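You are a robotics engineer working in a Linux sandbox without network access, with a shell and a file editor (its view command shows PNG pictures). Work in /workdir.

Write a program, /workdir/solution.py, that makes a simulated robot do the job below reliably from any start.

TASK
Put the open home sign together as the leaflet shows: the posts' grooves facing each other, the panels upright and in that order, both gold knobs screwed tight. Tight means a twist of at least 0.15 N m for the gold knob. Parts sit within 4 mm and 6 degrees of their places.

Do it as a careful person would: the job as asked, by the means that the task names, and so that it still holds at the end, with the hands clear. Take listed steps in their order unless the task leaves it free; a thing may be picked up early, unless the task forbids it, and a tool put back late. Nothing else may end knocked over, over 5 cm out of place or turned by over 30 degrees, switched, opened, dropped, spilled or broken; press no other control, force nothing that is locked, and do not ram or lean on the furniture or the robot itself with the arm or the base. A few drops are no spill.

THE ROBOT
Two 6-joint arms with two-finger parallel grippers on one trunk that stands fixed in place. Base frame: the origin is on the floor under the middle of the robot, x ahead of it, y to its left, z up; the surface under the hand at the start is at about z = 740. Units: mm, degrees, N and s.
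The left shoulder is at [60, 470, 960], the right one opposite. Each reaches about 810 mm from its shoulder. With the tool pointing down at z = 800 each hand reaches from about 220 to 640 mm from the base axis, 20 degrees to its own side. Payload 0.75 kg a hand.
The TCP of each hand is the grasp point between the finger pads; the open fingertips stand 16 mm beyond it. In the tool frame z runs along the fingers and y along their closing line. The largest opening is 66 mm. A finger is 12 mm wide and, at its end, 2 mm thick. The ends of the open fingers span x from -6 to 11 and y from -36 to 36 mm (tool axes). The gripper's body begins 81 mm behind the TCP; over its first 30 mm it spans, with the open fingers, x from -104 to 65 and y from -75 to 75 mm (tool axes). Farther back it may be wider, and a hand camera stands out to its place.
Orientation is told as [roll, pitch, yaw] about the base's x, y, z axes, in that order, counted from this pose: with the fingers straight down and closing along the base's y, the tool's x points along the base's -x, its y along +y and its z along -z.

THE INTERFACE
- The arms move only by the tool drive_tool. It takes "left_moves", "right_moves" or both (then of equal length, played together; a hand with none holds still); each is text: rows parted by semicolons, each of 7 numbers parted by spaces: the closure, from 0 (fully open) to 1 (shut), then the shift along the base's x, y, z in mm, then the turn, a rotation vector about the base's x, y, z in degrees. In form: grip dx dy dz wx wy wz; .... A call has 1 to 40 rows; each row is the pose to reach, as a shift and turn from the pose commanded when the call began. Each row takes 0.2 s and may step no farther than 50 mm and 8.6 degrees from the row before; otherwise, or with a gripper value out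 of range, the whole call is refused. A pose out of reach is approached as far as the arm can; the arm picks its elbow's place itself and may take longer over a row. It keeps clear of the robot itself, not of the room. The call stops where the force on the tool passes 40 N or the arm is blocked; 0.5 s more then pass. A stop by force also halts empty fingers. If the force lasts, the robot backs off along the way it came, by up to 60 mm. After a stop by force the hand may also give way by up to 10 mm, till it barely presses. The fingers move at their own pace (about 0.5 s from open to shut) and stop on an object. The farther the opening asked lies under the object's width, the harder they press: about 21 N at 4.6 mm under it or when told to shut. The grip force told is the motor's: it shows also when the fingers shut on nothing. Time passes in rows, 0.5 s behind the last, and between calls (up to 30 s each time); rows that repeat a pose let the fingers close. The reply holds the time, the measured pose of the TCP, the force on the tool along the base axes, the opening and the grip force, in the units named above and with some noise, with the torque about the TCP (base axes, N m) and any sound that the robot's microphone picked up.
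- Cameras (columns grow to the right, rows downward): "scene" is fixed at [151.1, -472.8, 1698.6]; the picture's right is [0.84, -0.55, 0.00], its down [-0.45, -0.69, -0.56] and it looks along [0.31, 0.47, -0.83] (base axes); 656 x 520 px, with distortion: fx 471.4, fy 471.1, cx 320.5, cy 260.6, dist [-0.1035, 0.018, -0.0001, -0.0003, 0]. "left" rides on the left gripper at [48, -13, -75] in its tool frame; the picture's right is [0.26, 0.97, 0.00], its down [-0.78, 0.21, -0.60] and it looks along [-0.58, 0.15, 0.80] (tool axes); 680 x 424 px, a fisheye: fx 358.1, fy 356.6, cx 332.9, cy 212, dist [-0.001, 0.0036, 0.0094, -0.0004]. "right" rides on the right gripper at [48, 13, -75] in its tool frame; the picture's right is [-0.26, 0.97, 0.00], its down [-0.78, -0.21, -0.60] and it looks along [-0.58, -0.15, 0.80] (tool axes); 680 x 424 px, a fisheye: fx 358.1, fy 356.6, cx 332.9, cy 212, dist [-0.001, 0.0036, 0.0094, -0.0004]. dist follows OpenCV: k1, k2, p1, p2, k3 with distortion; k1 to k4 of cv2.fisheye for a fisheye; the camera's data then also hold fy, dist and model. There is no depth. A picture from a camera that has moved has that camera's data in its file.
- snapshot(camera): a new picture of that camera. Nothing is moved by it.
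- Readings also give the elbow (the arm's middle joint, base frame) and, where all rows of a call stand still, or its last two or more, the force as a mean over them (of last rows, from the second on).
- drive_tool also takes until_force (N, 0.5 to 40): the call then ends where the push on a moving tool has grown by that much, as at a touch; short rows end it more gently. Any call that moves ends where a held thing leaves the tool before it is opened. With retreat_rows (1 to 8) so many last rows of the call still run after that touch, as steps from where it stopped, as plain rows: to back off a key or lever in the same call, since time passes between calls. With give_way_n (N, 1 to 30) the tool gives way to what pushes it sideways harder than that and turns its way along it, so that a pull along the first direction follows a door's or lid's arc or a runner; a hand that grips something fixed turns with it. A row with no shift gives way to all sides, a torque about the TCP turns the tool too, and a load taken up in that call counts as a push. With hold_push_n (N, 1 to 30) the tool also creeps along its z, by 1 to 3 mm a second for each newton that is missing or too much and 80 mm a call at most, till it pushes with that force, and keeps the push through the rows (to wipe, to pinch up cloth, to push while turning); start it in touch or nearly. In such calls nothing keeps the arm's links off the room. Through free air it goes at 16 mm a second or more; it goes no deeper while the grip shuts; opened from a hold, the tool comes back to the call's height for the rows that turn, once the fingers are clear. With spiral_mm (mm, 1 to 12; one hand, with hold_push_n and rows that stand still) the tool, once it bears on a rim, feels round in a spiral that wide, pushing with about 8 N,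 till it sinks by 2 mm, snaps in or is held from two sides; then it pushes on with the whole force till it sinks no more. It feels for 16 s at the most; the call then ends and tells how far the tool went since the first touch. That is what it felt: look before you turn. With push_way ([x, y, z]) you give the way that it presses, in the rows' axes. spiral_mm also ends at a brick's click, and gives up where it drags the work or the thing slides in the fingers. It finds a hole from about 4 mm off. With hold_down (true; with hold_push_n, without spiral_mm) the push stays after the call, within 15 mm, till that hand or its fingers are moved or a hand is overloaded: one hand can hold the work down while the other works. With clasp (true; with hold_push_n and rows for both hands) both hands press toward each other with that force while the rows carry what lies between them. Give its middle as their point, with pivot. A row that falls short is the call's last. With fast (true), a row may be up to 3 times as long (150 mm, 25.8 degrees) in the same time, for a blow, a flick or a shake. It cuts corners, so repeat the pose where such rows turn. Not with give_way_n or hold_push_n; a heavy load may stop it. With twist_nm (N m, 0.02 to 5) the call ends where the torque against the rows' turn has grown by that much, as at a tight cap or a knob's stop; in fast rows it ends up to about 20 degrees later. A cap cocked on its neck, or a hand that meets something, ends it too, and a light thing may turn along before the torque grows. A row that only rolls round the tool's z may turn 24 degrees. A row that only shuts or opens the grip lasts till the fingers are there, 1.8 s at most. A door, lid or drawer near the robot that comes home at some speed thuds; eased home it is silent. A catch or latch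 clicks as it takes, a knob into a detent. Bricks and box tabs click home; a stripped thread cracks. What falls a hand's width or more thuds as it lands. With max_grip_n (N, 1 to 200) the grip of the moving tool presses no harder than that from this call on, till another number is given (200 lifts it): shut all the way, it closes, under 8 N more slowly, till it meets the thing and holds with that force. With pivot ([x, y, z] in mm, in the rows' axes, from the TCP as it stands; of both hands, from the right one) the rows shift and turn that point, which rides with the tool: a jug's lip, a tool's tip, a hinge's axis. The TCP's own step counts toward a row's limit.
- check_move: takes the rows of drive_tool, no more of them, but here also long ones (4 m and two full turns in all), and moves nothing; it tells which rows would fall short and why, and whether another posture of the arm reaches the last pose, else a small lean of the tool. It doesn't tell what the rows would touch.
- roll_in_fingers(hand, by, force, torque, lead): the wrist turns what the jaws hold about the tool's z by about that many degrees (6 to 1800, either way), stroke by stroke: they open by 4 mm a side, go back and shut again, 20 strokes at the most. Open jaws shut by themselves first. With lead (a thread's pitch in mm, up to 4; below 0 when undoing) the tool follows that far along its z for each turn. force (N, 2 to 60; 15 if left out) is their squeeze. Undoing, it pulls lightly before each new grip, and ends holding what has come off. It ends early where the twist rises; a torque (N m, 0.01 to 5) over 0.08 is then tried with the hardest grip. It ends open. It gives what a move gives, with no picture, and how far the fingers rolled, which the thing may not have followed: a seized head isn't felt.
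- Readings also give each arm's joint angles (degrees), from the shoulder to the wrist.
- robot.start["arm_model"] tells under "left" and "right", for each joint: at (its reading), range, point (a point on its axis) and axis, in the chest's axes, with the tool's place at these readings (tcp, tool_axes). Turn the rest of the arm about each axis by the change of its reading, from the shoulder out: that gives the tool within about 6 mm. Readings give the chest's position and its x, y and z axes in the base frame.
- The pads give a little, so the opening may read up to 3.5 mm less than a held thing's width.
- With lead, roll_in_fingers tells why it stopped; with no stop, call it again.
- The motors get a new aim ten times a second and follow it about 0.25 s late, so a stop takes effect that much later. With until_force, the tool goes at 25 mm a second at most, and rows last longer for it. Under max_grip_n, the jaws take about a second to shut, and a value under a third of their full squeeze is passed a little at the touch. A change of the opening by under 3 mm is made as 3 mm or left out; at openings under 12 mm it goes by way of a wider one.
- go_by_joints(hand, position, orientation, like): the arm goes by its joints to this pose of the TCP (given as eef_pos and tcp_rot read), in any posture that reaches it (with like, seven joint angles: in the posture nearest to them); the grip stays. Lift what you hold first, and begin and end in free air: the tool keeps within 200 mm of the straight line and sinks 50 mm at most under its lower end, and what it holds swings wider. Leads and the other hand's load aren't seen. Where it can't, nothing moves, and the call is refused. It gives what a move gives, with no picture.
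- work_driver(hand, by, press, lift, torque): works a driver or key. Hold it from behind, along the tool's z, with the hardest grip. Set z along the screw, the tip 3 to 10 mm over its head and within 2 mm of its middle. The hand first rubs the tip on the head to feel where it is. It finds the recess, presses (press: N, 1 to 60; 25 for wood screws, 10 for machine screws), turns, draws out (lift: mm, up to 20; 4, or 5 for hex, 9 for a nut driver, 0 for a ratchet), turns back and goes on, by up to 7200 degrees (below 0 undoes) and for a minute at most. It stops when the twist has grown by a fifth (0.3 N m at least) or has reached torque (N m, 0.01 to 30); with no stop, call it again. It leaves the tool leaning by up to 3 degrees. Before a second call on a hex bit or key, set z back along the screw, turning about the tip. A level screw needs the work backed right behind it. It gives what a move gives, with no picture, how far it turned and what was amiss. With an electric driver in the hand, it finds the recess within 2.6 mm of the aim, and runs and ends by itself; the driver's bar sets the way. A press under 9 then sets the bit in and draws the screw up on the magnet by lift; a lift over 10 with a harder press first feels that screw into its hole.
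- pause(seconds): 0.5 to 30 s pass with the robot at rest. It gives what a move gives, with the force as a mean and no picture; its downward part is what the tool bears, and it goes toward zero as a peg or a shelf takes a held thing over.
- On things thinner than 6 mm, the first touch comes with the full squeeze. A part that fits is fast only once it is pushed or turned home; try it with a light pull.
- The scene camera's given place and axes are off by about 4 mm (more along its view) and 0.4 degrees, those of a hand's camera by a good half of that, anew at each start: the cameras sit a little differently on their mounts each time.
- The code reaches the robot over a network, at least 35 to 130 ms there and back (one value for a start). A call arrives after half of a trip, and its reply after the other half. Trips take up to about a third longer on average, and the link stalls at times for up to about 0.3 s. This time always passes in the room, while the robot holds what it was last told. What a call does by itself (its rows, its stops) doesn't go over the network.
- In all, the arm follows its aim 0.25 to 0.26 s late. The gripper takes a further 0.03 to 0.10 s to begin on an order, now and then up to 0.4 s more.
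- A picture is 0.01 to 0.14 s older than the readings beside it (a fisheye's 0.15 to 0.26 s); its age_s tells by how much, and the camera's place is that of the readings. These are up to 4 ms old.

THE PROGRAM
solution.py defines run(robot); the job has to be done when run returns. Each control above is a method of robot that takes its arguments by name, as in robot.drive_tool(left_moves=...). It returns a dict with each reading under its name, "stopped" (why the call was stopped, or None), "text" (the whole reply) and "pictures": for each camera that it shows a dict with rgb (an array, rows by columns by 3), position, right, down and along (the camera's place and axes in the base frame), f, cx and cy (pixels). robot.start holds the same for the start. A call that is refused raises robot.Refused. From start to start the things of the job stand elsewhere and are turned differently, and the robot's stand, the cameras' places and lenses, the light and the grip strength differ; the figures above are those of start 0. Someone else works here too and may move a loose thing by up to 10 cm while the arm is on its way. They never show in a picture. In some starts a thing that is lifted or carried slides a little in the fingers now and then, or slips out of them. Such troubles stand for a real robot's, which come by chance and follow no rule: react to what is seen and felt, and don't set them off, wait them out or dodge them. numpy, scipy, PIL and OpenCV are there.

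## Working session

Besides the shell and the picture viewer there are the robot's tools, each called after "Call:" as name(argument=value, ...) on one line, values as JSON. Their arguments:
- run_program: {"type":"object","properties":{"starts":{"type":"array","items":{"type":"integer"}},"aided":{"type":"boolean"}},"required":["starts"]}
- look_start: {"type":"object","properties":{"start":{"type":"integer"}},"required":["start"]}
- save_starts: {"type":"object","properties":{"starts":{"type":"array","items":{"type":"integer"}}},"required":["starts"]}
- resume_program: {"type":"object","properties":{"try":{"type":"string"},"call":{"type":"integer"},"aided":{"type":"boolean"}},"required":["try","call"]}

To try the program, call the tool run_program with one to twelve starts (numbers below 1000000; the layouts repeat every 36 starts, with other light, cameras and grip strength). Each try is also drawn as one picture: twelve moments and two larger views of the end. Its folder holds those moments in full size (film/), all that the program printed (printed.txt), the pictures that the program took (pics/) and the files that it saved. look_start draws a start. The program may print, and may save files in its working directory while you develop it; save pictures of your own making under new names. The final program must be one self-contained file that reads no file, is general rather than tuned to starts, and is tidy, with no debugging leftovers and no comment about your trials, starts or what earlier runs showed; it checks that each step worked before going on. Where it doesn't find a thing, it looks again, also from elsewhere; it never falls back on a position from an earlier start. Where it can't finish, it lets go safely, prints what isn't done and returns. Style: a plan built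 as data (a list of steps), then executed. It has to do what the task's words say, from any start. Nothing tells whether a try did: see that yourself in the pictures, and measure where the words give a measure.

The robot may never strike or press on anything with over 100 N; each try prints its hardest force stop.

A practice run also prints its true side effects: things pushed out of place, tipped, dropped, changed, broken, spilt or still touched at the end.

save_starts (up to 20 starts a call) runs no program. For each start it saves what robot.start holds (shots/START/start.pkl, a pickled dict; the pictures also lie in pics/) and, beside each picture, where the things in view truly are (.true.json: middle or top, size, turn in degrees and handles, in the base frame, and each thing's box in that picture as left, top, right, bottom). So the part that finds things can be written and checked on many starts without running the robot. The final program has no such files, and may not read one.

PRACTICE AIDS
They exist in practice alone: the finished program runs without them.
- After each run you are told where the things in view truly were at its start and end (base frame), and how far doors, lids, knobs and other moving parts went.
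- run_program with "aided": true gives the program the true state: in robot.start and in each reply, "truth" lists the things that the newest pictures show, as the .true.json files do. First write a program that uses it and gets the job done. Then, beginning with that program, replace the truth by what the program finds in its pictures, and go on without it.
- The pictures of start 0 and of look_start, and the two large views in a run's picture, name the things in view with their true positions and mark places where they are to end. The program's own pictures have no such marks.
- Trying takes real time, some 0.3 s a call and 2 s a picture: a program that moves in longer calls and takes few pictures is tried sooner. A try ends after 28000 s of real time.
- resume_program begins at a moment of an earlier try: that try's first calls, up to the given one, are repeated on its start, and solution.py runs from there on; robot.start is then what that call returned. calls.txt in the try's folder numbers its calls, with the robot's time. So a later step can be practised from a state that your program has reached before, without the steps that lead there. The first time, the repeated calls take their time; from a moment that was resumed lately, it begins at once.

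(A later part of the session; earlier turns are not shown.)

View /workdir/runs/028_start5/film.png

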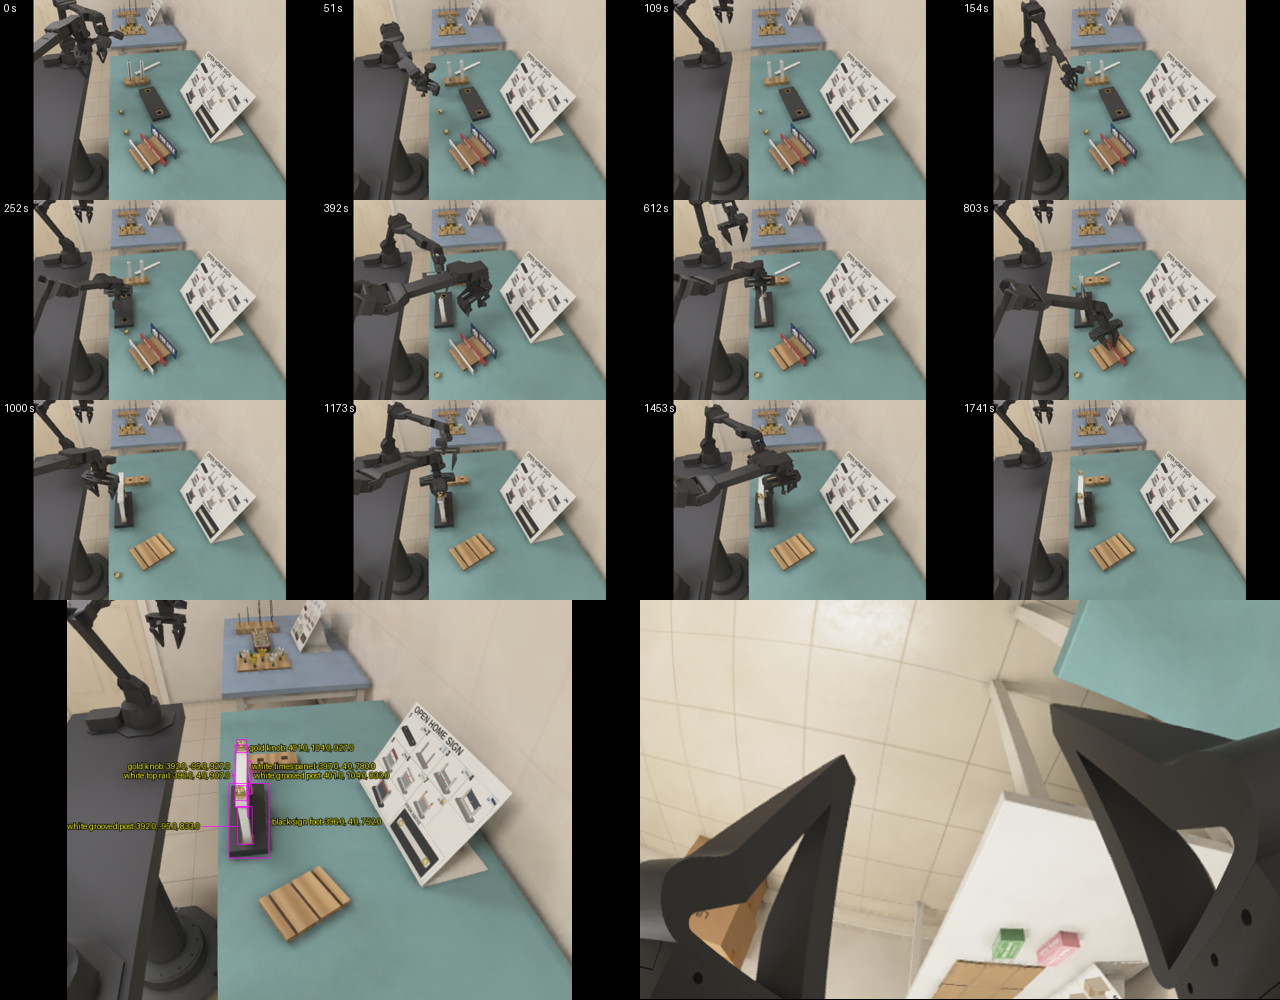

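```bash
cd /workdir; cat src/a_base.py src/b_shapes.py src/c_kin.py src/d_belief.py
```

```text
"""Assembles the open home sign: foot, two posts, three panels, top rail, two knobs.

Units are mm, radians and N. A pose is a 4 x 4 matrix in the base frame. The arms' readings are
off by some degrees, so one filter estimates the parts' poses together with the arms' and the
cameras' errors by fitting models of the parts to the pictures. Every fine move is aimed by it.
"""
import heapq
import itertools
from collections import namedtuple

import cv2
import numpy as np
from scipy import ndimage
from scipy.spatial import ConvexHull
from scipy.spatial.transform import Rotation

DEG = np.pi / 180
UP = np.array([0.0, 0.0, 1.0])
SIDES = ("left", "right")


class Trouble(Exception):
    """A step did not work out."""


# ---------------------------------------------------------------- poses

def turn(vector):
    return Rotation.from_rotvec(vector).as_matrix()


def turn_vector(matrix):
    return Rotation.from_matrix(matrix).as_rotvec()


def about_y(angle):
    c, s = np.cos(angle), np.sin(angle)
    return np.array([[c, 0.0, s], [0.0, 1.0, 0.0], [-s, 0.0, c]])


def about_z(angle):
    c, s = np.cos(angle), np.sin(angle)
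    return np.array([[c, -s, 0.0], [s, c, 0.0], [0.0, 0.0, 1.0]])


def frame(place=(0, 0, 0), axes=None):
    pose = np.eye(4)
    pose[:3, 3] = place
    if axes is not None:
        pose[:3, :3] = axes
    return pose


def flat(x, y, z, yaw=0.0):
    return frame((x, y, z), about_z(yaw))


def inverse(pose):
    return frame(-pose[:3, :3].T @ pose[:3, 3], pose[:3, :3].T)


def carry(pose, points):
    return np.asarray(points, float) @ pose[:3, :3].T + pose[:3, 3]


def shifted(pose, by):
    return frame(by) @ pose


def raised(pose, height):
    return shifted(pose, UP * height)


def yaw_of(pose):
    return np.arctan2(pose[1, 0], pose[0, 0])


def lean_of(pose):
    return np.arccos(np.clip(pose[2, 2], -1, 1))


def wrap(angle, period=2 * np.pi):
    return (angle + period / 2) % period - period / 2


def gap(start, goal):
    """Shift and turn that lead from one pose to the other, along the base axes."""
    return np.r_[goal[:3, 3] - start[:3, 3], turn_vector(goal[:3, :3] @ start[:3, :3].T)]


def moved(pose, step):
    return frame(pose[:3, 3] + step[:3], turn(step[3:]) @ pose[:3, :3])


def size(vector):
    return float(np.linalg.norm(vector))


def unit(vectors):
    return vectors / (np.linalg.norm(vectors, axis=-1, keepdims=True) + 1e-12)


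def adjoint(pose):
    """Maps a small motion in the pose's own axes to a twist about the base's origin."""
    out = np.zeros((6, 6))
    out[:3, :3] = out[3:, 3:] = pose[:3, :3]
    out[:3, 3:] = np.cross(pose[:3, 3], pose[:3, :3].T).T
    return out


# ---------------------------------------------------------------- shapes of the parts

TABLE, WHITE, DARK, WOOD, GOLD, RED, BLUE, BRASS, STEEL, ROBOT, PAPER, ROOM, DARK_TOP, WOOD_TOP = range(14)

TABLE_Z = 740.0
FOOT_SIZE = (270.0, 100.0, 24.0)
SOCKET_X = 100.0
SOCKET_FLOOR = 6.0
POST_WIDTH, POST_HEIGHT, STUD_TOP = 20.0, 155.0, 175.0
BLOCK_HOLE_Y, BLOCK_FLOOR = 40.0, 6.0
SLOT_FLOOR = 8.0
BLOCK_SIZE, STAND_SIZE = (70.0, 160.0, 28.0), (120.0, 170.0, 19.0)
PANEL_LENGTH, PANEL_THICKNESS = 189.0, 5.0
PANELS = {"white panel": (WHITE, 32.0, -60.0), "blue panel": (BLUE, 68.0, 60.0),
          "red panel": (RED, 36.0, 0.0)}
RAIL_SIZE = (244.0, 26.0, 12.0)
KNOB_RADIUS, KNOB_HEIGHT = 12.5, 29.0
LEAFLET_WIDTH, LEAFLET_HEIGHT, LEAFLET_LEAN, LEAFLET_DEPTH = 420.0, 265.0, 141.0, 193.0


class Solid:
    """A convex piece of a shape, with its faces and the edges that a picture can show."""

    def __init__(self, points, paint, outlined=True):
        self.points = np.array(points, float)
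        self.paint = paint
        hull = ConvexHull(self.points)
        self.planes = np.unique(hull.equations.round(5), axis=0)
        self.middle = (self.points.min(0) + self.points.max(0)) / 2
        self.radius = np.linalg.norm(self.points - self.middle, axis=1).max()
        self.edges = []
        for face, others in enumerate(hull.neighbors if outlined else []):
            for other in others[others > face]:
                normals = hull.equations[[face, other], :3]
                if normals[0] @ normals[1] < 0.9999:
                    ends = np.intersect1d(hull.simplices[face], hull.simplices[other])
                    self.edges.append(np.vstack([self.points[ends], normals]))
        self.edges = np.reshape(self.edges, (-1, 4, 3))

    def hits(self, origin, rays):
        """Distance along each ray to the solid (inf for a miss) and the normal there."""
        depth, normal = np.full(len(rays), np.inf), np.zeros((len(rays), 3))
        to = self.middle - origin
        near = np.flatnonzero(to @ to - (rays @ to) ** 2 < self.radius ** 2)
        slope = rays[near] @ self.planes[:, :3].T + 1e-12
        reach = -(self.planes[:, :3] @ origin + self.planes[:, 3]) / slope
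        entries = np.where(slope < 0, reach, -np.inf)
        entry = entries.max(1)
        hit = (entry > 0) & (entry < np.where(slope > 0, reach, np.inf).min(1))
        depth[near[hit]] = entry[hit]
        normal[near[hit]] = self.planes[entries[hit].argmax(1), :3]
        return depth, normal

    def distance(self, points):
        """A lower bound of the points' distance from the solid, below 0 inside it."""
        return (points @ self.planes[:, :3].T + self.planes[:, 3]).max(-1)


def box(xs, ys, zs, paint, outlined=True):
    return Solid(list(itertools.product(xs, ys, zs)), paint, outlined)


def slab(length, width, height, paint):
    return box((-length / 2, length / 2), (-width / 2, width / 2), (0, height), paint)


def lathe(profile, paint, x=0.0, sides=20, outlined=True):
    """A round solid from (radius, height) pairs."""
    angles = np.arange(sides) * 2 * np.pi / sides
    return Solid([(x + r * np.cos(a), r * np.sin(a), z) for r, z in profile for a in angles],
                 paint, outlined)


def foot_shape():
    top = FOOT_SIZE[2]
    solids = [slab(*FOOT_SIZE, DARK)]
    for x in (-SOCKET_X, SOCKET_X):
        solids.append(box((x - 16.4, x + 16.4), (-16.4, 16.4), (top - 1, top + 0.05), GOLD))
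        solids.append(box((x - 11, x + 11), (-11, 11), (top - 1, top + 0.1), DARK, False))
    return solids


def post_shape():
    return [slab(POST_WIDTH, POST_WIDTH, POST_HEIGHT, WHITE),
            box((9, 10.05), (-3.5, 3.5), (0, POST_HEIGHT + 0.05), STEEL, False),
            lathe([(3, POST_HEIGHT), (3, STUD_TOP)], STEEL, sides=10, outlined=False)]


def rail_shape():
    top = RAIL_SIZE[2]
    holes = [lathe([(3.6, top - 1), (3.6, top + 0.05)], STEEL, x, 12) for x in (-SOCKET_X, SOCKET_X)]
    return [slab(*RAIL_SIZE, WHITE)] + holes


def knob_shape():
    ball = [(11.5 * np.cos(a), KNOB_HEIGHT - 11.5 + 11.5 * np.sin(a)) for a in np.arange(-30, 90, 19) * DEG]
    return [lathe([(KNOB_RADIUS, 0), (KNOB_RADIUS, 13)], BRASS), lathe(ball, BRASS)]


def leaflet_shape():
    profile = [(0, 0), (LEAFLET_LEAN, LEAFLET_HEIGHT), (LEAFLET_DEPTH, 0)]
    return [Solid([(x * LEAFLET_WIDTH / 2, y, z) for x in (-1, 1) for y, z in profile], PAPER, False)]


def hull_of(solids):
    """The box around some solids."""
    points = np.vstack([solid.points for solid in solids])
    return box(*zip(points.min(0), points.max(0)), ROBOT, False)


def skin(solids, spacing):
    """Points all over the solids' surfaces."""
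    points = []
    for solid in solids:
        for corners in solid.points[ConvexHull(solid.points).simplices]:
            count = int(np.linalg.norm(corners - np.roll(corners, 1, 0), axis=1).max() / spacing * 2) + 1
            shares = np.array([(i, j, count - i - j) for i in range(count + 1) for j in range(count + 1 - i)])
            points.append(shares @ corners / count)
    points = np.vstack([solid.points for solid in solids] + points)
    return points[np.unique(np.round(points / spacing), axis=0, return_index=True)[1]]


SHAPES = {
    "foot": foot_shape(),
    "post": post_shape(),
    "rail": rail_shape(),
    "knob": knob_shape(),
    "block": [slab(*BLOCK_SIZE, WOOD)],
    "stand": [slab(*STAND_SIZE, WOOD)],
    "leaflet": leaflet_shape(),
    **{name: [slab(PANEL_LENGTH, PANEL_THICKNESS, height, paint)]
       for name, (paint, height, _) in PANELS.items()},
}
HULLS = {kind: solids[0] if kind == "leaflet" else hull_of(solids) for kind, solids in SHAPES.items()}
SKINS = {kind: skin([hull], 10) for kind, hull in HULLS.items() if kind != "leaflet"}

FULL_OPENING = 66.0
PAD = np.array([5.0, 0.0, 7.0])
FINGER_ENDS = np.array([(-1.0, 0.0, 15.5), (11.0, 0.0, 16.0)])
FINGER = [
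    [(12, 0, 14), (12, 1.8, 14), (2, 0, 13), (2, 1.8, 13), (23, 5.5, -41), (23, 23, -37),
     (-26, 5.5, -45), (-26, 23, -45), (19, 17, -16), (-15, 17, -20)],
    [(x, y, z) for x, z in [(22, -40), (28, -44), (30, -51), (28, -58), (22, -62), (21, -85),
                            (-22, -85), (-30, -52), (-25, -42)] for y in (6.5, 26.5)],
]
FINGERS = {sign: [Solid(np.multiply(part, (1, sign, 1)), ROBOT, False) for part in FINGER] for sign in (1, -1)}
FINGER_SKINS = {sign: skin(solids, 12) for sign, solids in FINGERS.items()}
HAND = [box((-24, 24), (-77, 77), (-104, -78), ROBOT, False),
        box((-42, 30), (-34, 34), (-235, -100), ROBOT, False),
        box((-108, -40), (-28, 28), (-142, -98), ROBOT, False),
        box((24, 65), (-26, 26), (-100, -72), ROBOT, False)]
UPPER_ARM = [box((-85, 45), (-50, 50), (-40, 345), ROBOT, False)]
FOREARM = [box((-32, 32), (-45, 45), (-30, 330), ROBOT, False)]
DECK = box((-300, 180), (-610, 610), (780, 835), ROBOT, False)
ARM_SKINS = skin(UPPER_ARM, 45), skin(FOREARM, 20), skin(HAND, 15)


# ---------------------------------------------------------------- arm geometry

TOOL_DOWN = np.diag([-1.0, 1.0, -1.0])


def pose_from_reading(reply, side):
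    axes = Rotation.from_euler("xyz", reply[side + "_tcp_rot"], degrees=True).as_matrix()
    return frame(reply[side + "_eef_pos"], axes @ TOOL_DOWN)


class Linkage:
    """Kinematics of one arm: heading, shoulder, elbow, forearm roll, wrist pitch, tool roll."""

    LOW = np.array([-100, -90, 14, -140, 8, -168]) * DEG
    HIGH = np.array([100, 69, 160, 140, 121, 168]) * DEG

    def __init__(self, start, side):
        model = start["arm_model"][side]
        shoulder, elbow, wrist = (np.array(model["point"][k]) for k in (1, 3, 5))
        self.shoulder = shoulder + start["chest position"]
        self.upper, self.fore = size(elbow - shoulder), size(wrist - elbow)
        self.hand = size(model["tcp"] - wrist)
        outward = unit((wrist - shoulder) * (1, 1, 0))
        self.bend = np.arctan2((elbow - shoulder) @ outward, (elbow - shoulder)[2]) - model["at"][1] * DEG

    def links(self, q):
        """Frames of the upper arm, the forearm, the wrist and the tool; z runs along each."""
        upper = frame(self.shoulder, about_z(q[0]) @ about_y(q[1] + self.bend))
        fore = upper @ frame(UP * self.upper, about_y(q[2] - self.bend))
        wrist = fore @ frame(UP * self.fore, about_z(q[3]) @ about_y(q[4]))
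        return upper, fore, wrist, wrist @ frame(UP * self.hand, about_z(q[5]))

    def pose(self, q):
        return self.links(q)[3]

    def axes(self, q):
        """A point on each joint's axis, and these axes."""
        upper, fore, wrist, _ = (link[:3].T for link in self.links(q))
        return (np.array([upper[3], upper[3], fore[3], wrist[3], wrist[3], wrist[3]]),
                np.array([UP, upper[1], fore[1], fore[2], wrist[1], wrist[2]]))

    def span(self, poses):
        """Distance from the shoulder to the wrist."""
        return np.linalg.norm(poses[..., :3, 3] - poses[..., :3, 2] * self.hand - self.shoulder, axis=-1)

    def joints(self, poses):
        x, y, z = np.moveaxis(poses[..., :3, 3] - poses[..., :3, 2] * self.hand - self.shoulder, -1, 0)
        cosine = (x * x + y * y + z * z - self.upper ** 2 - self.fore ** 2) / (2 * self.upper * self.fore)
        heading, elbow = np.arctan2(y, x), np.arccos(np.clip(cosine, -1, 1))
        upper = np.arctan2(np.hypot(x, y), z) - np.arctan2(
            self.fore * np.sin(elbow), self.upper + self.fore * np.cos(elbow))
        ahead, left, up = np.moveaxis(poses[..., :3, :3], (-2, -1), (0, 1))
        out, aside = np.cos(heading) * ahead + np.sin(heading) * left, np.cos(heading) * left - np.sin(heading) * ahead
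        c, s = np.cos(upper + elbow), np.sin(upper + elbow)
        under, along = c * out - s * up, s * out + c * up
        return np.stack([heading, upper - self.bend, elbow + self.bend, np.arctan2(aside[2], under[2]),
                         np.arccos(np.clip(along[2], -1, 1)), np.arctan2(along[1], -along[0])], -1)

    def margin(self, q):
        """The angle by which the joints keep off their limits."""
        return np.minimum(q - self.LOW, self.HIGH - q).min(-1)

    def load(self, q, push=0.0):
        """Torque on each joint (N m) from the weight of the links beyond it, less what the tool presses down with."""
        points, lines = self.axes(q)
        weights = [((points[1] + points[2]) / 2, 8.0, 2), ((points[2] + points[3]) / 2, 9.0, 3),
                   (points[5] + lines[5] * 80, 8.0, 6), (points[5] + lines[5] * self.hand, -push, 6)]
        torque = np.zeros(6)
        for place, weight, joints in weights:
            lever = (place - points[:joints]) * weight / 1000
            torque[:joints] += lever[:, 0] * lines[:joints, 1] - lever[:, 1] * lines[:joints, 0]
        return torque


# ---------------------------------------------------------------- what is believed about the scene

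class Belief:
    """The joint covariance of all estimated poses and errors."""

    def __init__(self):
        self.cov = np.zeros((0, 0))
        self.nodes = []

    def add(self, node, spread):
        n = len(self.cov)
        self.cov = np.pad(self.cov, (0, len(spread)))
        self.cov[n:, n:] = np.diag(np.square(spread))
        self.nodes.append(node)
        return slice(n, n + len(spread))

    def widen(self, part, spread):
        self.cov[part, part] += np.diag(np.square(spread))

    def fade(self, part, kept, spread):
        """Keeps that share of what is known about the part, and fills up towards spread."""
        self.cov[part, :] *= kept
        self.cov[:, part] *= kept
        self.widen(part, spread * np.sqrt(1 - kept ** 2))

    def root(self):
        """A matrix whose product with its transpose is the covariance."""
        scale = np.sqrt(np.maximum(np.diag(self.cov), 0)) + 1e-9
        values, vectors = np.linalg.eigh(self.cov / np.outer(scale, scale))
        keep = values > 1e-9
        return scale[:, None] * vectors[:, keep] * np.sqrt(values[keep])

    def values(self):
        return [node.value.copy() for node in self.nodes]

    def restore(self, values, change=None):
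        for node, value in zip(self.nodes, values):
            node.value = value.copy()
            if change is not None:
                node.absorb(change[node.part])


class Numbers:
    """Some plain numbers that are estimated."""

    def __init__(self, belief, spread):
        self.value, self.part = np.zeros(len(spread)), belief.add(self, spread)

    def absorb(self, change):
        self.value = self.value + change


class Node:
    """A frame whose pose in its parent's frame is estimated."""

    def __init__(self, belief, parent, value, spread):
        self.belief, self.parent, self.value, self.last_put = belief, parent, value, value
        self.part = belief.add(self, spread)

    @property
    def pose(self):
        return self.value if self.parent is None else self.parent.pose @ self.value

    @property
    def place(self):
        return self.pose[:3, 3]

    def twists(self):
        """How the frame moves with each estimated quantity."""
        out = np.zeros((6, len(self.belief.cov))) if self.parent is None else self.parent.twists()
        out[:, self.part] += adjoint(self.pose)
        return out

    def absorb(self, change):
        self.value = self.value @ frame(change[:3], turn(change[3:]))

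    def hang_on(self, parent):
        """Lets the frame ride with another one from now on, where it is."""
        pose, twists = self.pose, self.twists()
        if parent is not None:
            twists = twists - parent.twists()
        change = np.eye(len(self.belief.cov))
        change[self.part] = np.linalg.solve(adjoint(pose), twists)
        self.belief.cov = change @ self.belief.cov @ change.T
        self.parent, self.value = parent, pose if parent is None else inverse(parent.pose) @ pose

    def put(self, parent, value, spread):
        self.parent, self.value, self.last_put = parent, value, value
        self.belief.fade(self.part, 0.0, spread)

    def loosen(self, spread, own=np.eye(4)):
        """Allows for a motion of unknown size, along the axes of a frame that rides with this one."""
        motion = adjoint(own) * spread
        self.belief.cov[self.part, self.part] += motion @ motion.T

    def slopes(self, other, points):
        """How these points of the frame move against the other frame with each estimated quantity."""
        twists = self.twists() - other.twists()
        return np.vstack([twists[:3] + np.cross(twists[3:].T, point).T for point in carry(self.pose, points)])

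    def expect(self, other, own, spread):
        """Takes in that the frame own, which rides with this one, lies in the other as far as spread is finite."""
        miss, known, cov = inverse(self.pose @ own) @ other.pose, np.isfinite(spread), self.belief.cov
        rows = np.linalg.solve(adjoint(self.pose @ own), self.twists() - other.twists())[known]
        gain = cov @ rows.T @ np.linalg.inv(rows @ cov @ rows.T + np.diag(np.square(spread[known])))
        self.belief.restore(self.belief.values(), gain @ np.r_[miss[:3, 3], turn_vector(miss[:3, :3])][known])
        self.belief.cov = cov - gain @ rows @ cov


def spread(shift, degrees):
    return np.r_[np.broadcast_to(shift, 3), np.broadcast_to(degrees, 3) * DEG].astype(float)


class Thing(Node):
    """A part, or something else on the table. Its parent is what holds it."""

    def __init__(self, belief, name, kind):
        super().__init__(belief, None, np.eye(4), np.zeros(6))
        self.name, self.kind, self.solids = name, kind, SHAPES[kind]
        self.hull = HULLS[kind]
        self.known = self.checked = self.seated = False
        self.home, self.faces = None, [quarter * np.pi / 2 for quarter in range(4)]

    def __repr__(self):
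        return self.name

    def jolt(self, share=1.0):
        """Allows for a slide in the fingers, a push along the table or a lift from the seat."""
        if isinstance(self.parent, Arm):
            self.loosen(spread((4, 0.3, 4), (0.7, 5, 0.7)) * share, inverse(self.value) @ frame(PAD))
        elif self.parent is None:
            self.loosen(spread((9, 9, 0), (0, 0, 0 if self.kind == "knob" else 5)) * share)
        else:
            self.loosen(spread((2, 2, 5), 2.5) * share)
```

```bash
cd /workdir; cat src/e_vision.py src/f_arm.py
```

```text
# ---------------------------------------------------------------- pictures

# Mean and deviation of log(green / red), log(blue / green) and log(green), counted from the table's.
PAINTS = {
    TABLE: [((0.0, 0.0, -0.05), (0.05, 0.04, 0.3)), ((-0.06, 0.0, -0.55), (0.05, 0.04, 0.3))],
    WHITE: [((-0.245, -0.005, 0.15), (0.045, 0.045, 0.27))],
    DARK: [((-0.235, 0.02, -1.1), (0.055, 0.055, 0.33))],
    WOOD: [((-0.42, -0.29, -0.25), (0.06, 0.07, 0.33))],
    GOLD: [((-0.42, -0.48, -0.15), (0.07, 0.14, 0.35))],
    RED: [((-1.0, -0.02, -0.9), (0.25, 0.08, 0.35))],
    BLUE: [((-0.12, 0.32, -1.0), (0.13, 0.1, 0.35))],
    BRASS: [((-0.17, -0.3, -0.4), (0.1, 0.11, 0.4))],
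}
ALIKE = {WOOD: (WOOD, GOLD), GOLD: (GOLD, WOOD, BRASS), BRASS: (BRASS, GOLD, WOOD), STEEL: (DARK,), ROBOT: (DARK,),
         PAPER: (WHITE,), DARK_TOP: (DARK, WHITE), WOOD_TOP: (WOOD, GOLD, BRASS, WHITE)}
# A top face may glare, which makes it look white.
GLARING = {DARK: DARK_TOP, WOOD: WOOD_TOP}
CONTRAST = np.array([[0.33, 0.34, 0.33], [-1.5, 1.5, 0.0], [0.0, -1.2, 1.2]], np.float32)


def sample(image, spots):
    """Bilinear values at an array of (column, row) spots, 0 outside the picture."""
    points = spots.reshape(-1, 2).astype(np.float32)
    count = len(points)
    points = np.pad(points, ((0, -count % 512 or 512 * (count == 0)), (0, 0))).reshape(-1, 512, 2)
    values = cv2.remap(image, points, None, cv2.INTER_LINEAR)
    return values.reshape((-1,) + image.shape[2:])[:count].reshape(spots.shape[:-1] + image.shape[2:])


class Camera(Node):
    def __init__(self, belief, name, data, parent, mount, doubt):
        super().__init__(belief, parent, mount, doubt)
        self.name, self.lens, self.size = name, data, np.array(data["rgb"].shape[1::-1])
        self.table_tone = np.array([0.24, 0.0, 5.0], np.float32)

    def project(self, points):
        x, y, z = np.moveaxis(carry(inverse(self.pose), points), -1, 0)
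        lens, k = self.lens, self.lens["dist"]
        if lens["model"] == "fisheye":
            radius = np.hypot(x, y) + 1e-9
            angle = np.arctan2(radius, z)
            a = np.minimum(angle, 1.3) ** 2
            scale = angle * (1 + a * (k[0] + a * (k[1] + a * (k[2] + a * k[3])))) / radius
            x, y = x * scale, y * scale
        else:
            x, y = x / np.maximum(z, 1), y / np.maximum(z, 1)
            a = np.minimum(x * x + y * y, 1.5)
            scale = 1 + a * (k[0] + a * (k[1] + a * k[4]))
            x, y = (x * scale + 2 * k[2] * x * y + k[3] * (a + 2 * x * x),
                    y * scale + 2 * k[3] * x * y + k[2] * (a + 2 * y * y))
        return np.stack([lens["f"] * x + lens["cx"], lens["fy"] * y + lens["cy"]], -1)

    def inside(self, spots, border):
        return ((spots > border) & (spots < self.size - 1 - border)).all(-1)

    def spots(self, points):
        """Spots of the points, and how these move with the points."""
        spots = self.project(points)
        return spots, np.stack([(self.project(points + 0.01 * axis) - spots) / 0.01 for axis in np.eye(3)], -1)


class Picture:
    """A picture, and for each paint how likely each pixel is to show it."""

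    def __init__(self, camera, rgb):
        self.camera, self.rgb = camera, rgb
        rgb = np.asarray(rgb, np.float32)
        logs = np.log(cv2.GaussianBlur(rgb, (0, 0), 0.7) + 8)
        tone = np.dstack([logs[..., 1] - logs[..., 0], logs[..., 2] - logs[..., 1], logs[..., 1]])
        teal = (tone[..., 0] > 0.13) & (tone[..., 0] < 0.6) & (np.abs(tone[..., 1]) < 0.16) & (tone[..., 2] > 4.1)
        if teal.mean() > 0.02:
            camera.table_tone = np.median(tone[teal], 0)
        tone -= camera.table_tone
        odds = np.zeros((len(PAINTS),) + rgb.shape[:2], np.float32)
        for paint, modes in PAINTS.items():
            for mean, deviation in modes:
                distance = np.square((tone - np.float32(mean)) / np.float32(deviation)).sum(2)
                odds[paint] += (1 + distance / 8) ** -5.5 / np.float32(np.prod(deviation) * len(modes))
        self.odds = odds / (odds.sum(0) + 0.3)
        self.contrast = cv2.GaussianBlur(rgb, (0, 0), 0.6) @ CONTRAST.T * np.exp(5 - camera.table_tone[2])
        self.maps = {}

    def chance(self, paint, blur=0):
        if (paint, blur) not in self.maps:
            plain = self.odds[list(ALIKE.get(paint, (paint,)))].sum(0)
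            self.maps[paint, blur] = cv2.GaussianBlur(plain, (0, 0), blur) if blur else plain
        return self.maps[paint, blur]


def camera_pose(data):
    axes = np.column_stack([data["right"], data["down"], data["along"]])
    return frame(data["position"], turn(turn_vector(axes)))


def cast(origin, rays, bodies):
    """Distance, paint, normal and owner of the first of the (owner, pose, solids) that each ray meets."""
    depth, normal = np.full(len(rays), np.inf), np.zeros((len(rays), 3))
    paint, owner = np.full(len(rays), ROOM), np.full(len(rays), None)
    for body, pose, solids in bodies:
        own_origin, own_rays = carry(inverse(pose), origin), rays @ pose[:3, :3]
        for solid in solids:
            reach, facing = solid.hits(own_origin, own_rays)
            nearer = reach < depth
            depth[nearer], paint[nearer], owner[nearer] = reach[nearer], solid.paint, body
            normal[nearer] = facing[nearer] @ pose[:3, :3].T
    return depth, paint, normal, owner


class Outline:
    """Points along the edges of some things that a camera should see, with the paints beside them."""

    SPACING = 4.0

    def __init__(self, camera, things, bodies):
        self.camera, self.things = camera, things
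        eye, focal = camera.place, camera.lens["f"]
        found = [self.edge_points(k, n, solid, thing.pose, eye, focal)
                 for k, thing in enumerate(things) for n, solid in enumerate(thing.solids) if len(solid.edges)]
        self.owner, self.own, self.local, self.along, self.outward, self.group = (np.concatenate(a) for a in zip(*found))
        points, along = self.points(), self.directions(self.along)
        rays, distance = unit(points - eye), np.linalg.norm(points - eye, axis=1)
        aside = unit(np.cross(rays, along))
        aside *= np.where((aside * self.directions(self.outward)).sum(1) < 0, -1, 1)[:, None]
        offsets = np.array([-0.05, -1.6, 1.6, 5.0, -5.0]) / focal
        fans = unit(rays + offsets[:, None, None] * aside)
        depth, paint, normal, _ = (a.reshape((len(offsets), -1) + a.shape[1:])
                                   for a in cast(eye, fans.reshape(-1, 3), bodies))
        crease = (paint[1] == paint[2]) & (paint[1] != BRASS) & ((normal[1] * normal[2]).sum(1) < 0.8)
        keep = camera.inside(camera.project(points), 5) & (np.abs(depth[0] - distance) < 1.2)
        keep &= (paint[1] == self.own) & (paint[0] == self.own) & (crease | (paint[1] != paint[2]))
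        keep &= ~((paint == ROBOT) & (depth < distance + 25)).any(0)
        keep &= ~(crease & np.isin(paint[3:], (STEEL, TABLE)).any(0) & (self.own == WHITE))
        keep &= (paint[2] != STEEL) & ~((paint[2] == ROBOT) & (self.own == DARK))
        keep &= ~((self.own == DARK) & (self.local[:, 2] < 0.5))
        keep &= ~((self.own == WHITE) & np.isin(paint[2:4], (PAPER, ROOM)).any(0))
        for plain, glaring in GLARING.items():
            self.own[(self.own == plain) & (normal[1, :, 2] > 0.9) & (paint[2] == TABLE)] = glaring
        self.crease, self.aside = crease, aside
        for name in ("owner", "own", "local", "along", "group", "crease", "aside"):
            setattr(self, name, getattr(self, name)[keep])

    def edge_points(self, owner, number, solid, pose, eye, focal):
        eye = carry(inverse(pose), eye)
        start, end, first, second = solid.edges.transpose(1, 0, 2)
        ray = unit((start + end) / 2 - eye)
        facing = np.array([(first * ray).sum(1), (second * ray).sum(1)]) < 0
        sharp = (first * second).sum(1) < 0.5
        shown = (facing[0] != facing[1]) | (sharp & facing[0])
        seen_length = np.linalg.norm(unit(end - eye) - unit(start - eye), axis=1) * focal * shown
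        ends = np.cumsum(seen_length)
        spacing = self.SPACING if ends[-1] > 200 else self.SPACING / 2
        marks = np.arange(spacing / 2, ends[-1], spacing)
        k = np.searchsorted(ends, marks)
        share = 1 - (ends[k] - marks) / seen_length[k]
        long_edge = seen_length[k] > 15
        clear = ~long_edge | (np.minimum(share, 1 - share) * seen_length[k] > 2.5)
        k, share, long_edge = k[clear], share[clear], long_edge[clear]
        outward = np.where((facing[0] & facing[1])[:, None], first - second, first + second)
        side = (np.arctan2(outward[k, 1], outward[k, 0]) // (np.pi / 2)).astype(int) + 990
        return (np.full(len(k), owner), np.full(len(k), solid.paint), start[k] + share[:, None] * (end - start)[k],
                unit(end - start)[k], outward[k], (owner * 10 + number) * 1000 + np.where(long_edge, k, side))

    def poses(self):
        return np.array([thing.pose for thing in self.things])[self.owner]

    def directions(self, local):
        return np.einsum("nij,nj->ni", self.poses()[:, :3, :3], local)

    def points(self):
        return self.directions(self.local) + self.poses()[:, :3, 3]

    def linearise(self):
        """Spots, outward normals, pixels per mm, and the spots' motion with each estimated quantity."""
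        points = self.points()
        spots, slopes = self.camera.spots(points)
        along = unit(np.einsum("nij,nj->ni", slopes, self.directions(self.along)))
        normals = along[:, ::-1] * (1, -1)
        normals *= np.sign(np.einsum("ni,nij,nj->n", normals, slopes, self.aside))[:, None]
        lever = np.concatenate([slopes, np.cross(points[:, None], slopes)], 2)
        camera = self.camera.twists()
        motion = np.zeros((len(points), 2, camera.shape[1]))
        for k, thing in enumerate(self.things):
            motion[self.owner == k] = lever[self.owner == k] @ (thing.twists() - camera)
        return spots, normals, np.linalg.norm(slopes, axis=2).mean(1), motion

    def weights(self, scale):
        """Inverse variance of each point's offset; the points of one edge share a part of their error."""
        _, group, members = np.unique(self.group, return_inverse=True, return_counts=True)
        shared = (0.25 ** 2 + (0.15 * scale) ** 2) * np.where(self.crease | (self.own == BRASS), 3, 1)
        return 1 / (0.4 ** 2 + members[group] / 2 * shared)

    def information(self, root):
        """What a picture of the outline would tell, in units of root."""
        _, normals, scale, motion = self.linearise()
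        rows = np.einsum("ni,nij->nj", normals, motion) @ root
        return rows.T @ (rows * (self.weights(scale) * np.where(self.crease, 0.2, 0.7))[:, None])

    def search(self, picture, root, random):
        """The guess, in units of root, that lays the outline best on the borders of its paints."""
        spots, normals, _, motion = self.linearise()
        border = np.flatnonzero(~self.crease & (self.own != STEEL))
        border = border[::len(border) // 350 + 1]
        if len(border) < 8:
            return np.zeros(root.shape[1])
        spots, normals, paints = spots[border], normals[border], self.own[border]
        motion = (motion[border] @ root).reshape(-1, root.shape[1])
        extent, basis = np.linalg.eigh(motion.T @ motion / len(border))
        count = int(np.clip((extent > 0.25).sum(), 1, 10))
        basis = basis[:, -count:]
        ways = (motion @ basis).T
        mean, cov = np.zeros(count), np.eye(count) * 1.5
        for _ in range(8):
            width = np.sqrt(np.trace(ways.T[::7] @ cov @ ways[:, ::7]) / len(ways.T[::7]))
            if width < 0.7:
                break
            blur = 6 if width > 14 else 3 if width > 4 else 1.5
            guesses = np.vstack([mean, random.multivariate_normal(mean, cov, 1500 if width > 8 else 400)])
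            there = spots + (guesses @ ways).reshape(len(guesses), -1, 2)
            score = -0.15 * np.square(guesses).sum(1)
            for paint in np.unique(paints):
                mine, chance = paints == paint, picture.chance(paint, blur)
                step = normals[mine] * blur
                inner, outer = there[:, mine] - step, there[:, mine] + step
                score += ((sample(chance, inner) - sample(chance, outer)) * self.camera.inside(outer, 0)).sum(1)
            best = guesses[np.argsort(-score)[:25]]
            mean, cov = best[:8].mean(0), np.cov(best.T).reshape(count, count) * 0.8 + cov * 0.08
        return basis @ mean

    def measure(self, picture, spots, normals, width):
        """Offset along the normals of the edge that suits each point best, and how clear it is."""
        reach = np.ceil(min(2.5 * width.max(), 14) + 3)
        steps = np.arange(-reach, reach + 0.1, 0.5)
        lines = spots[:, None] + steps[None, :, None] * normals[:, None]
        along = normals[:, None, ::-1] * (1, -1)
        profile = sum(sample(picture.contrast, lines + along * k) for k in (-1.3, 0, 1.3)) / 3
        strength = np.zeros(lines.shape[:2])
        strength[:, 1:-1] = np.linalg.norm(profile[:, 2:] - profile[:, :-2], axis=2)
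        suits = np.ones(lines.shape[:2])
        for paint in np.unique(self.own):
            mine = self.own == paint
            chance = sample(picture.chance(paint), lines[mine])
            inner, outer = np.roll(chance, 3, 1), np.roll(chance, -4, 1)
            if paint == STEEL:
                rising = np.gradient(profile[mine, :, 0], axis=1) > 0
                suits[mine] = np.where(rising, 1.0, 0.01)
            else:
                suits[mine] = (0.03 + inner) * (0.08 + np.where(self.crease[mine, None], outer, 1 - outer))
        peak = (strength >= np.roll(strength, 1, 1)) & (strength > np.roll(strength, -1, 1)) & (strength > 2.2)
        peak &= self.camera.inside(lines, 1.5) & (np.abs(steps) < reach - 2)
        clarity = np.minimum(strength / 9, 1) * np.minimum(suits * 2, 1) * peak
        score = clarity * strength ** 0.3 * np.exp(-0.5 * (steps / width[:, None]) ** 2)
        k = np.clip(score.argmax(1), 1, len(steps) - 2)
        rows = np.arange(len(k))
        before, here, after = strength[rows, k - 1], strength[rows, k], strength[rows, k + 1]
        fine = np.clip(0.5 * (before - after) / (before - 2 * here + after - 1e-6), -0.5, 0.5)
        return steps[k] + 0.5 * fine, clarity[rows, k]


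Match = namedtuple("Match", "points share")


def match(belief, picture, things, bodies, random):
    """Fits the belief to a picture. Gives the new covariance and how well each thing's outline agrees."""
    start, root = belief.values(), belief.root()
    outline = Outline(picture.camera, things, bodies())
    if len(outline.own) < 6:
        return belief.cov, {thing: Match(0, 0.0) for thing in things}
    guess = outline.search(picture, root, random)
    information = np.eye(len(guess))
    for round_, limit in enumerate([4.0, 3.0, 2.2, 1.6, 1.2, 1.0, 1.0]):
        belief.restore(start, root @ guess)
        if round_ in (0, 2, 5):
            outline = Outline(picture.camera, things, bodies())
            if len(outline.own) < 6:
                return belief.cov, {thing: Match(0, 0.0) for thing in things}
        spots, normals, scale, motion = outline.linearise()
        rows = np.einsum("ni,nij->nj", normals, motion) @ root
        width = np.minimum(np.sqrt(np.square(rows).sum(1) + 1 + (0.3 * scale) ** 2), limit * (1 + 0.2 * scale))
        offset, clarity = outline.measure(picture, spots, normals, width)
        weight = clarity * outline.weights(scale)
        step = np.zeros(len(guess))
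        for _ in range(4):
            miss = (offset - rows @ step) / width
            trust = weight / (1 + (miss / 0.9) ** 2) ** 2
            information = np.eye(len(guess)) + rows.T @ (rows * trust[:, None])
            step = np.linalg.solve(information, rows.T @ (trust * offset) - guess)
        guess = guess + step
    belief.restore(start, root @ guess)
    outline.miss, outline.clarity = offset - rows @ step, clarity
    picture.outline = outline
    agrees = (np.abs(outline.miss) < 1.0 + 0.35 * scale) & (clarity > 0.25)
    result = {}
    for k, thing in enumerate(things):
        mine = (outline.owner == k) & ~outline.crease
        result[thing] = Match(int(mine.sum()), float(agrees[mine].mean()) if mine.any() else 0.0)
    return root @ np.linalg.solve(information, root.T), result


# ---------------------------------------------------------------- moving an arm

class Arm(Node):
    """An arm. As a node it is the tool's true pose: the readings, corrected by their estimated errors.

    The joints rest off their command by their sag and by friction against the way they came.
    Moves allow for both, and what is left over corrects the arm's idea of its own command.
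    """

    PLAY = spread(0.35, 0.06)
    SAG = np.array([0, 0.145, 0.11, 0, 0, 0]) * DEG
    FRICTION = np.array([0.125, 0.25, 0.3, 0.15, 0.19, 0.12]) * DEG
    FRICTION_BY_LOAD = np.array([0, 0.065, 0, 0, 0, 0]) * DEG
    USUAL_LOAD = np.array([0, 6.5, 3.4, 0, 0, 0])
    STRETCH, SLACK = 599.0, -4.5

    def __init__(self, cell, side):
        belief, start = cell.belief, cell.robot.start
        super().__init__(belief, None, np.eye(4), self.PLAY)
        self.cell, self.side, self.link = cell, side, Linkage(start, side)
        self.base = Node(belief, None, frame(self.link.shoulder), spread(2.5, 0.22))
        self.offsets = Numbers(belief, np.array([1.3, 0.7, 1.0, 3.0, 1.5, 3.5]) * DEG)
        self.flex = Numbers(belief, np.array([0, 0.05, 0.25, 0.5, 0.5, 0]) * DEG)
        reading, picture = pose_from_reading(start, side), start["pictures"][side]
        self.camera = Camera(belief, side, picture, self, inverse(reading) @ camera_pose(picture),
                             spread((1.9, 1.9, 3.2), 0.25))
        self.q = self.link.joints(reading)
        self.opening = start[side + "_gripper_width"]
        self.closure = 1 - min(self.opening / FULL_OPENING, 1)
        self.held, self.reserved, self.twist = None, [], 0.0
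        self.lose_command()

    def __repr__(self):
        return self.side + " arm"

    @property
    def other(self):
        return self.cell.arms[SIDES[self.side == "left"]]

    def errors(self, q):
        return self.offsets.value + self.flex.value * (self.link.load(q) - self.USUAL_LOAD)

    def links(self, q):
        """True frames of the upper arm, the forearm and the tool at these readings."""
        stand = self.base.value @ frame(-self.link.shoulder)
        upper, fore, _, tool = self.link.links(q + self.errors(q))
        return stand @ upper, stand @ fore, stand @ tool @ self.value

    @property
    def pose(self):
        return self.links(self.q)[2]

    def twists(self):
        points, lines = self.link.axes(self.q + self.errors(self.q))
        joints = np.vstack([np.cross(points, lines).T, lines.T])
        out = self.base.twists()
        out[:, self.offsets.part] = joints
        out[:, self.flex.part] = joints * (self.link.load(self.q) - self.USUAL_LOAD)
        out[:, self.part] = adjoint(self.pose)
        return out

    def unbent(self, poses):
        return frame(self.link.shoulder) @ inverse(self.base.value) @ poses @ inverse(self.value)

    def joints(self, pose):
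        """The readings at which the tool truly has this pose."""
        q = self.link.joints(self.unbent(pose))
        return q - self.errors(q - self.offsets.value)

    def spare(self, poses):
        """How far inside the arm's reach the poses lie, in mm; a degree of a joint counts as four."""
        poses = self.unbent(poses)
        return np.minimum(self.STRETCH - self.link.span(poses),
                          self.link.margin(self.link.joints(poses) - self.offsets.value) * 4 / DEG)

    def reaches(self, poses, spare=0.0):
        return self.spare(poses) > spare

    def bodies(self, q=None):
        upper, fore, tool = self.links(self.q if q is None else q)
        return [(self, upper, UPPER_ARM), (self, fore, FOREARM), (self, tool, HAND)] + [
            (self, tool @ frame((0, sign * self.opening / 2, 0)), FINGERS[sign]) for sign in (1, -1)]

    def read(self, reply):
        q = self.link.joints(pose_from_reading(reply, self.side))
        kept = np.exp(-np.abs(q - self.q) @ (500, 500, 400, 200, 200, 100) / 300)
        self.value = moved(np.eye(4), gap(np.eye(4), self.value) * kept)
        self.belief.fade(self.part, kept, self.PLAY)
        self.loosen(spread(0.02, 0.01))
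        self.q, self.opening = q, reply[self.side + "_gripper_width"]
        self.twist = -self.link.pose(q)[:3, 2] @ reply[self.side + "_torque"]

    def lag(self, q, way, push=0.0):
        load = self.link.load(q, push)
        return way * (self.FRICTION + self.FRICTION_BY_LOAD * np.abs(load)) - self.SAG * load

    def lose_command(self):
        self.command = self.q + self.lag(self.q, 0)
        self.command_doubt = np.full(6, 30.0)

    def rows(self, start, end):
        """The way from one command to the next, in steps that a row can take."""
        step = gap(self.link.pose(start), self.link.pose(end))
        turn_limit = 23 if np.array_equal(start[:5], end[:5]) else 8
        return np.linspace(start, end, int(max(size(step[:3]) / 44, size(step[3:]) / (turn_limit * DEG))) + 2)[1:]

    def drive(self, commands, **options):
        """Plays joint commands as rows of drive_tool. True if the twist that was asked for ended them."""
        commands = [row for start, end in zip([self.command, *commands], commands) for row in self.rows(start, end)]
        while commands:
            origin, rows = self.link.pose(self.command), []
            for command in commands[:40]:
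                step = gap(origin, self.link.pose(command)) / spread(1, 1)
                if size(step[3:]) > 150:
                    break
                rows.append(" ".join(f"{number:.4f}" for number in (self.closure, *step)))
            reply = self.cell.call("drive_tool", **{self.side + "_moves": ";".join(rows)}, **options)
            self.command, commands = commands[len(rows) - 1], commands[len(rows):]
            stop = reply["stopped"] or ("out of reach" if "out of reach" in reply["text"] else "")
            if stop:
                self.lose_command()
                if "torque grew" in stop:
                    self.command = self.q
                    return True
                raise Trouble(f"the {self} stopped: {stop}")
        return False

    def spaced(self, path, pace):
        """Joint rows along a path, about pace mm apart, starting and ending gently."""
        path = np.vstack([np.linspace(a, b, 9)[:-1] for a, b in zip(path, path[1:])] + [path[-1]])
        poses = [self.link.pose(q) for q in path]
        steps = [gap(a, b) for a, b in zip(poses, poses[1:])]
        along = np.cumsum([0] + [max(size(step[:3]) / pace, size(step[3:]) / (min(pace / 5, 6) * DEG), 1e-6)
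                                 for step in steps])
        count = int(np.ceil(along[-1])) + 2
        marks = np.cumsum(np.minimum(np.minimum(np.arange(count) + 1, count - np.arange(count)), 2.5))
        return np.array([np.interp(marks / marks[-1] * along[-1], along, column) for column in path.T]).T

    def follow(self, path, pace=36.0, free=True):
        """Goes along joint readings. In free air, where it ends up tells where the command lies."""
        way, turned_at, commands = np.zeros(6), self.q, []
        for q in self.spaced([self.q, *path], pace):
            moving = np.abs(q - turned_at) > 0.04 * DEG
            way, turned_at = np.where(moving, np.sign(q - turned_at), way), np.where(moving, q, turned_at)
            commands.append(q + self.lag(q, way))
        goal = path[-1]
        self.drive(commands + [commands[-1]] * 2 + [goal + self.lag(goal, 0)] * free)
        if free:
            gain = np.abs(way) * self.command_doubt / (self.command_doubt + 1)
            self.command = self.command + gain * (self.q - goal)
            self.command_doubt = self.command_doubt * (1 - gain) + 0.1

    def line(self, goal):
        """Joint readings along the straight way to a pose."""
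        start = self.pose
        step = gap(start, goal)
        count = int(max(size(step[:3]) / 12, size(step[3:]) / (4 * DEG))) + 1
        return [self.joints(moved(start, step * k / count)) for k in range(1, count + 1)]

    def slide(self, goal, pace=12.0, free=True):
        if not self.reaches(goal, self.SLACK - 0.5):
            raise Trouble(f"the {self} can't reach that far")
        self.follow(self.line(goal), pace, free)

    def miss(self, goal, points, upward=0.3):
        """How far these points of the tool lie from where the goal has them; of the height, only that share counts."""
        return np.linalg.norm((carry(goal, points) - carry(self.pose, points)) * (1, 1, upward), axis=1).max()

    def aim(self, goal, points=(PAD,), tolerance=0.8, upward=0.3):
        """Corrects till the points are in place. The joints move in small jerks, so it may take some goes."""
        for attempt in range(12):
            if self.miss(goal, points, upward) < tolerance * (1 + attempt / 10):
                return
            self.slide(goal, 6.0)

    def roll(self, angle, step, **options):
        """Turns the last joint alone. True if the twist ended it; the arm's weight then rests on the work."""
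        angles = np.linspace(self.command[5], angle, int(abs(angle - self.command[5]) / step) + 2)[1:]
        return self.drive([np.r_[self.command[:5], angle] for angle in angles], **options)

    def relax(self, push=0.0):
        """Sets the command to what holds the arm where it is, pressing down with so many N and no more."""
        self.drive([self.q + self.lag(self.q, 0, push)] * 2)

    def release(self, opening):
        """Opens the fingers while a push fades, so that the tool neither drops nor pulls the part up."""
        self.closure = 1 - opening / FULL_OPENING
        self.drive(np.linspace(self.command, self.q + self.lag(self.q, 0), 4)[1:])

    def grip(self, opening):
        self.closure = 1 - opening / FULL_OPENING
        self.drive([self.command] * 3)
```

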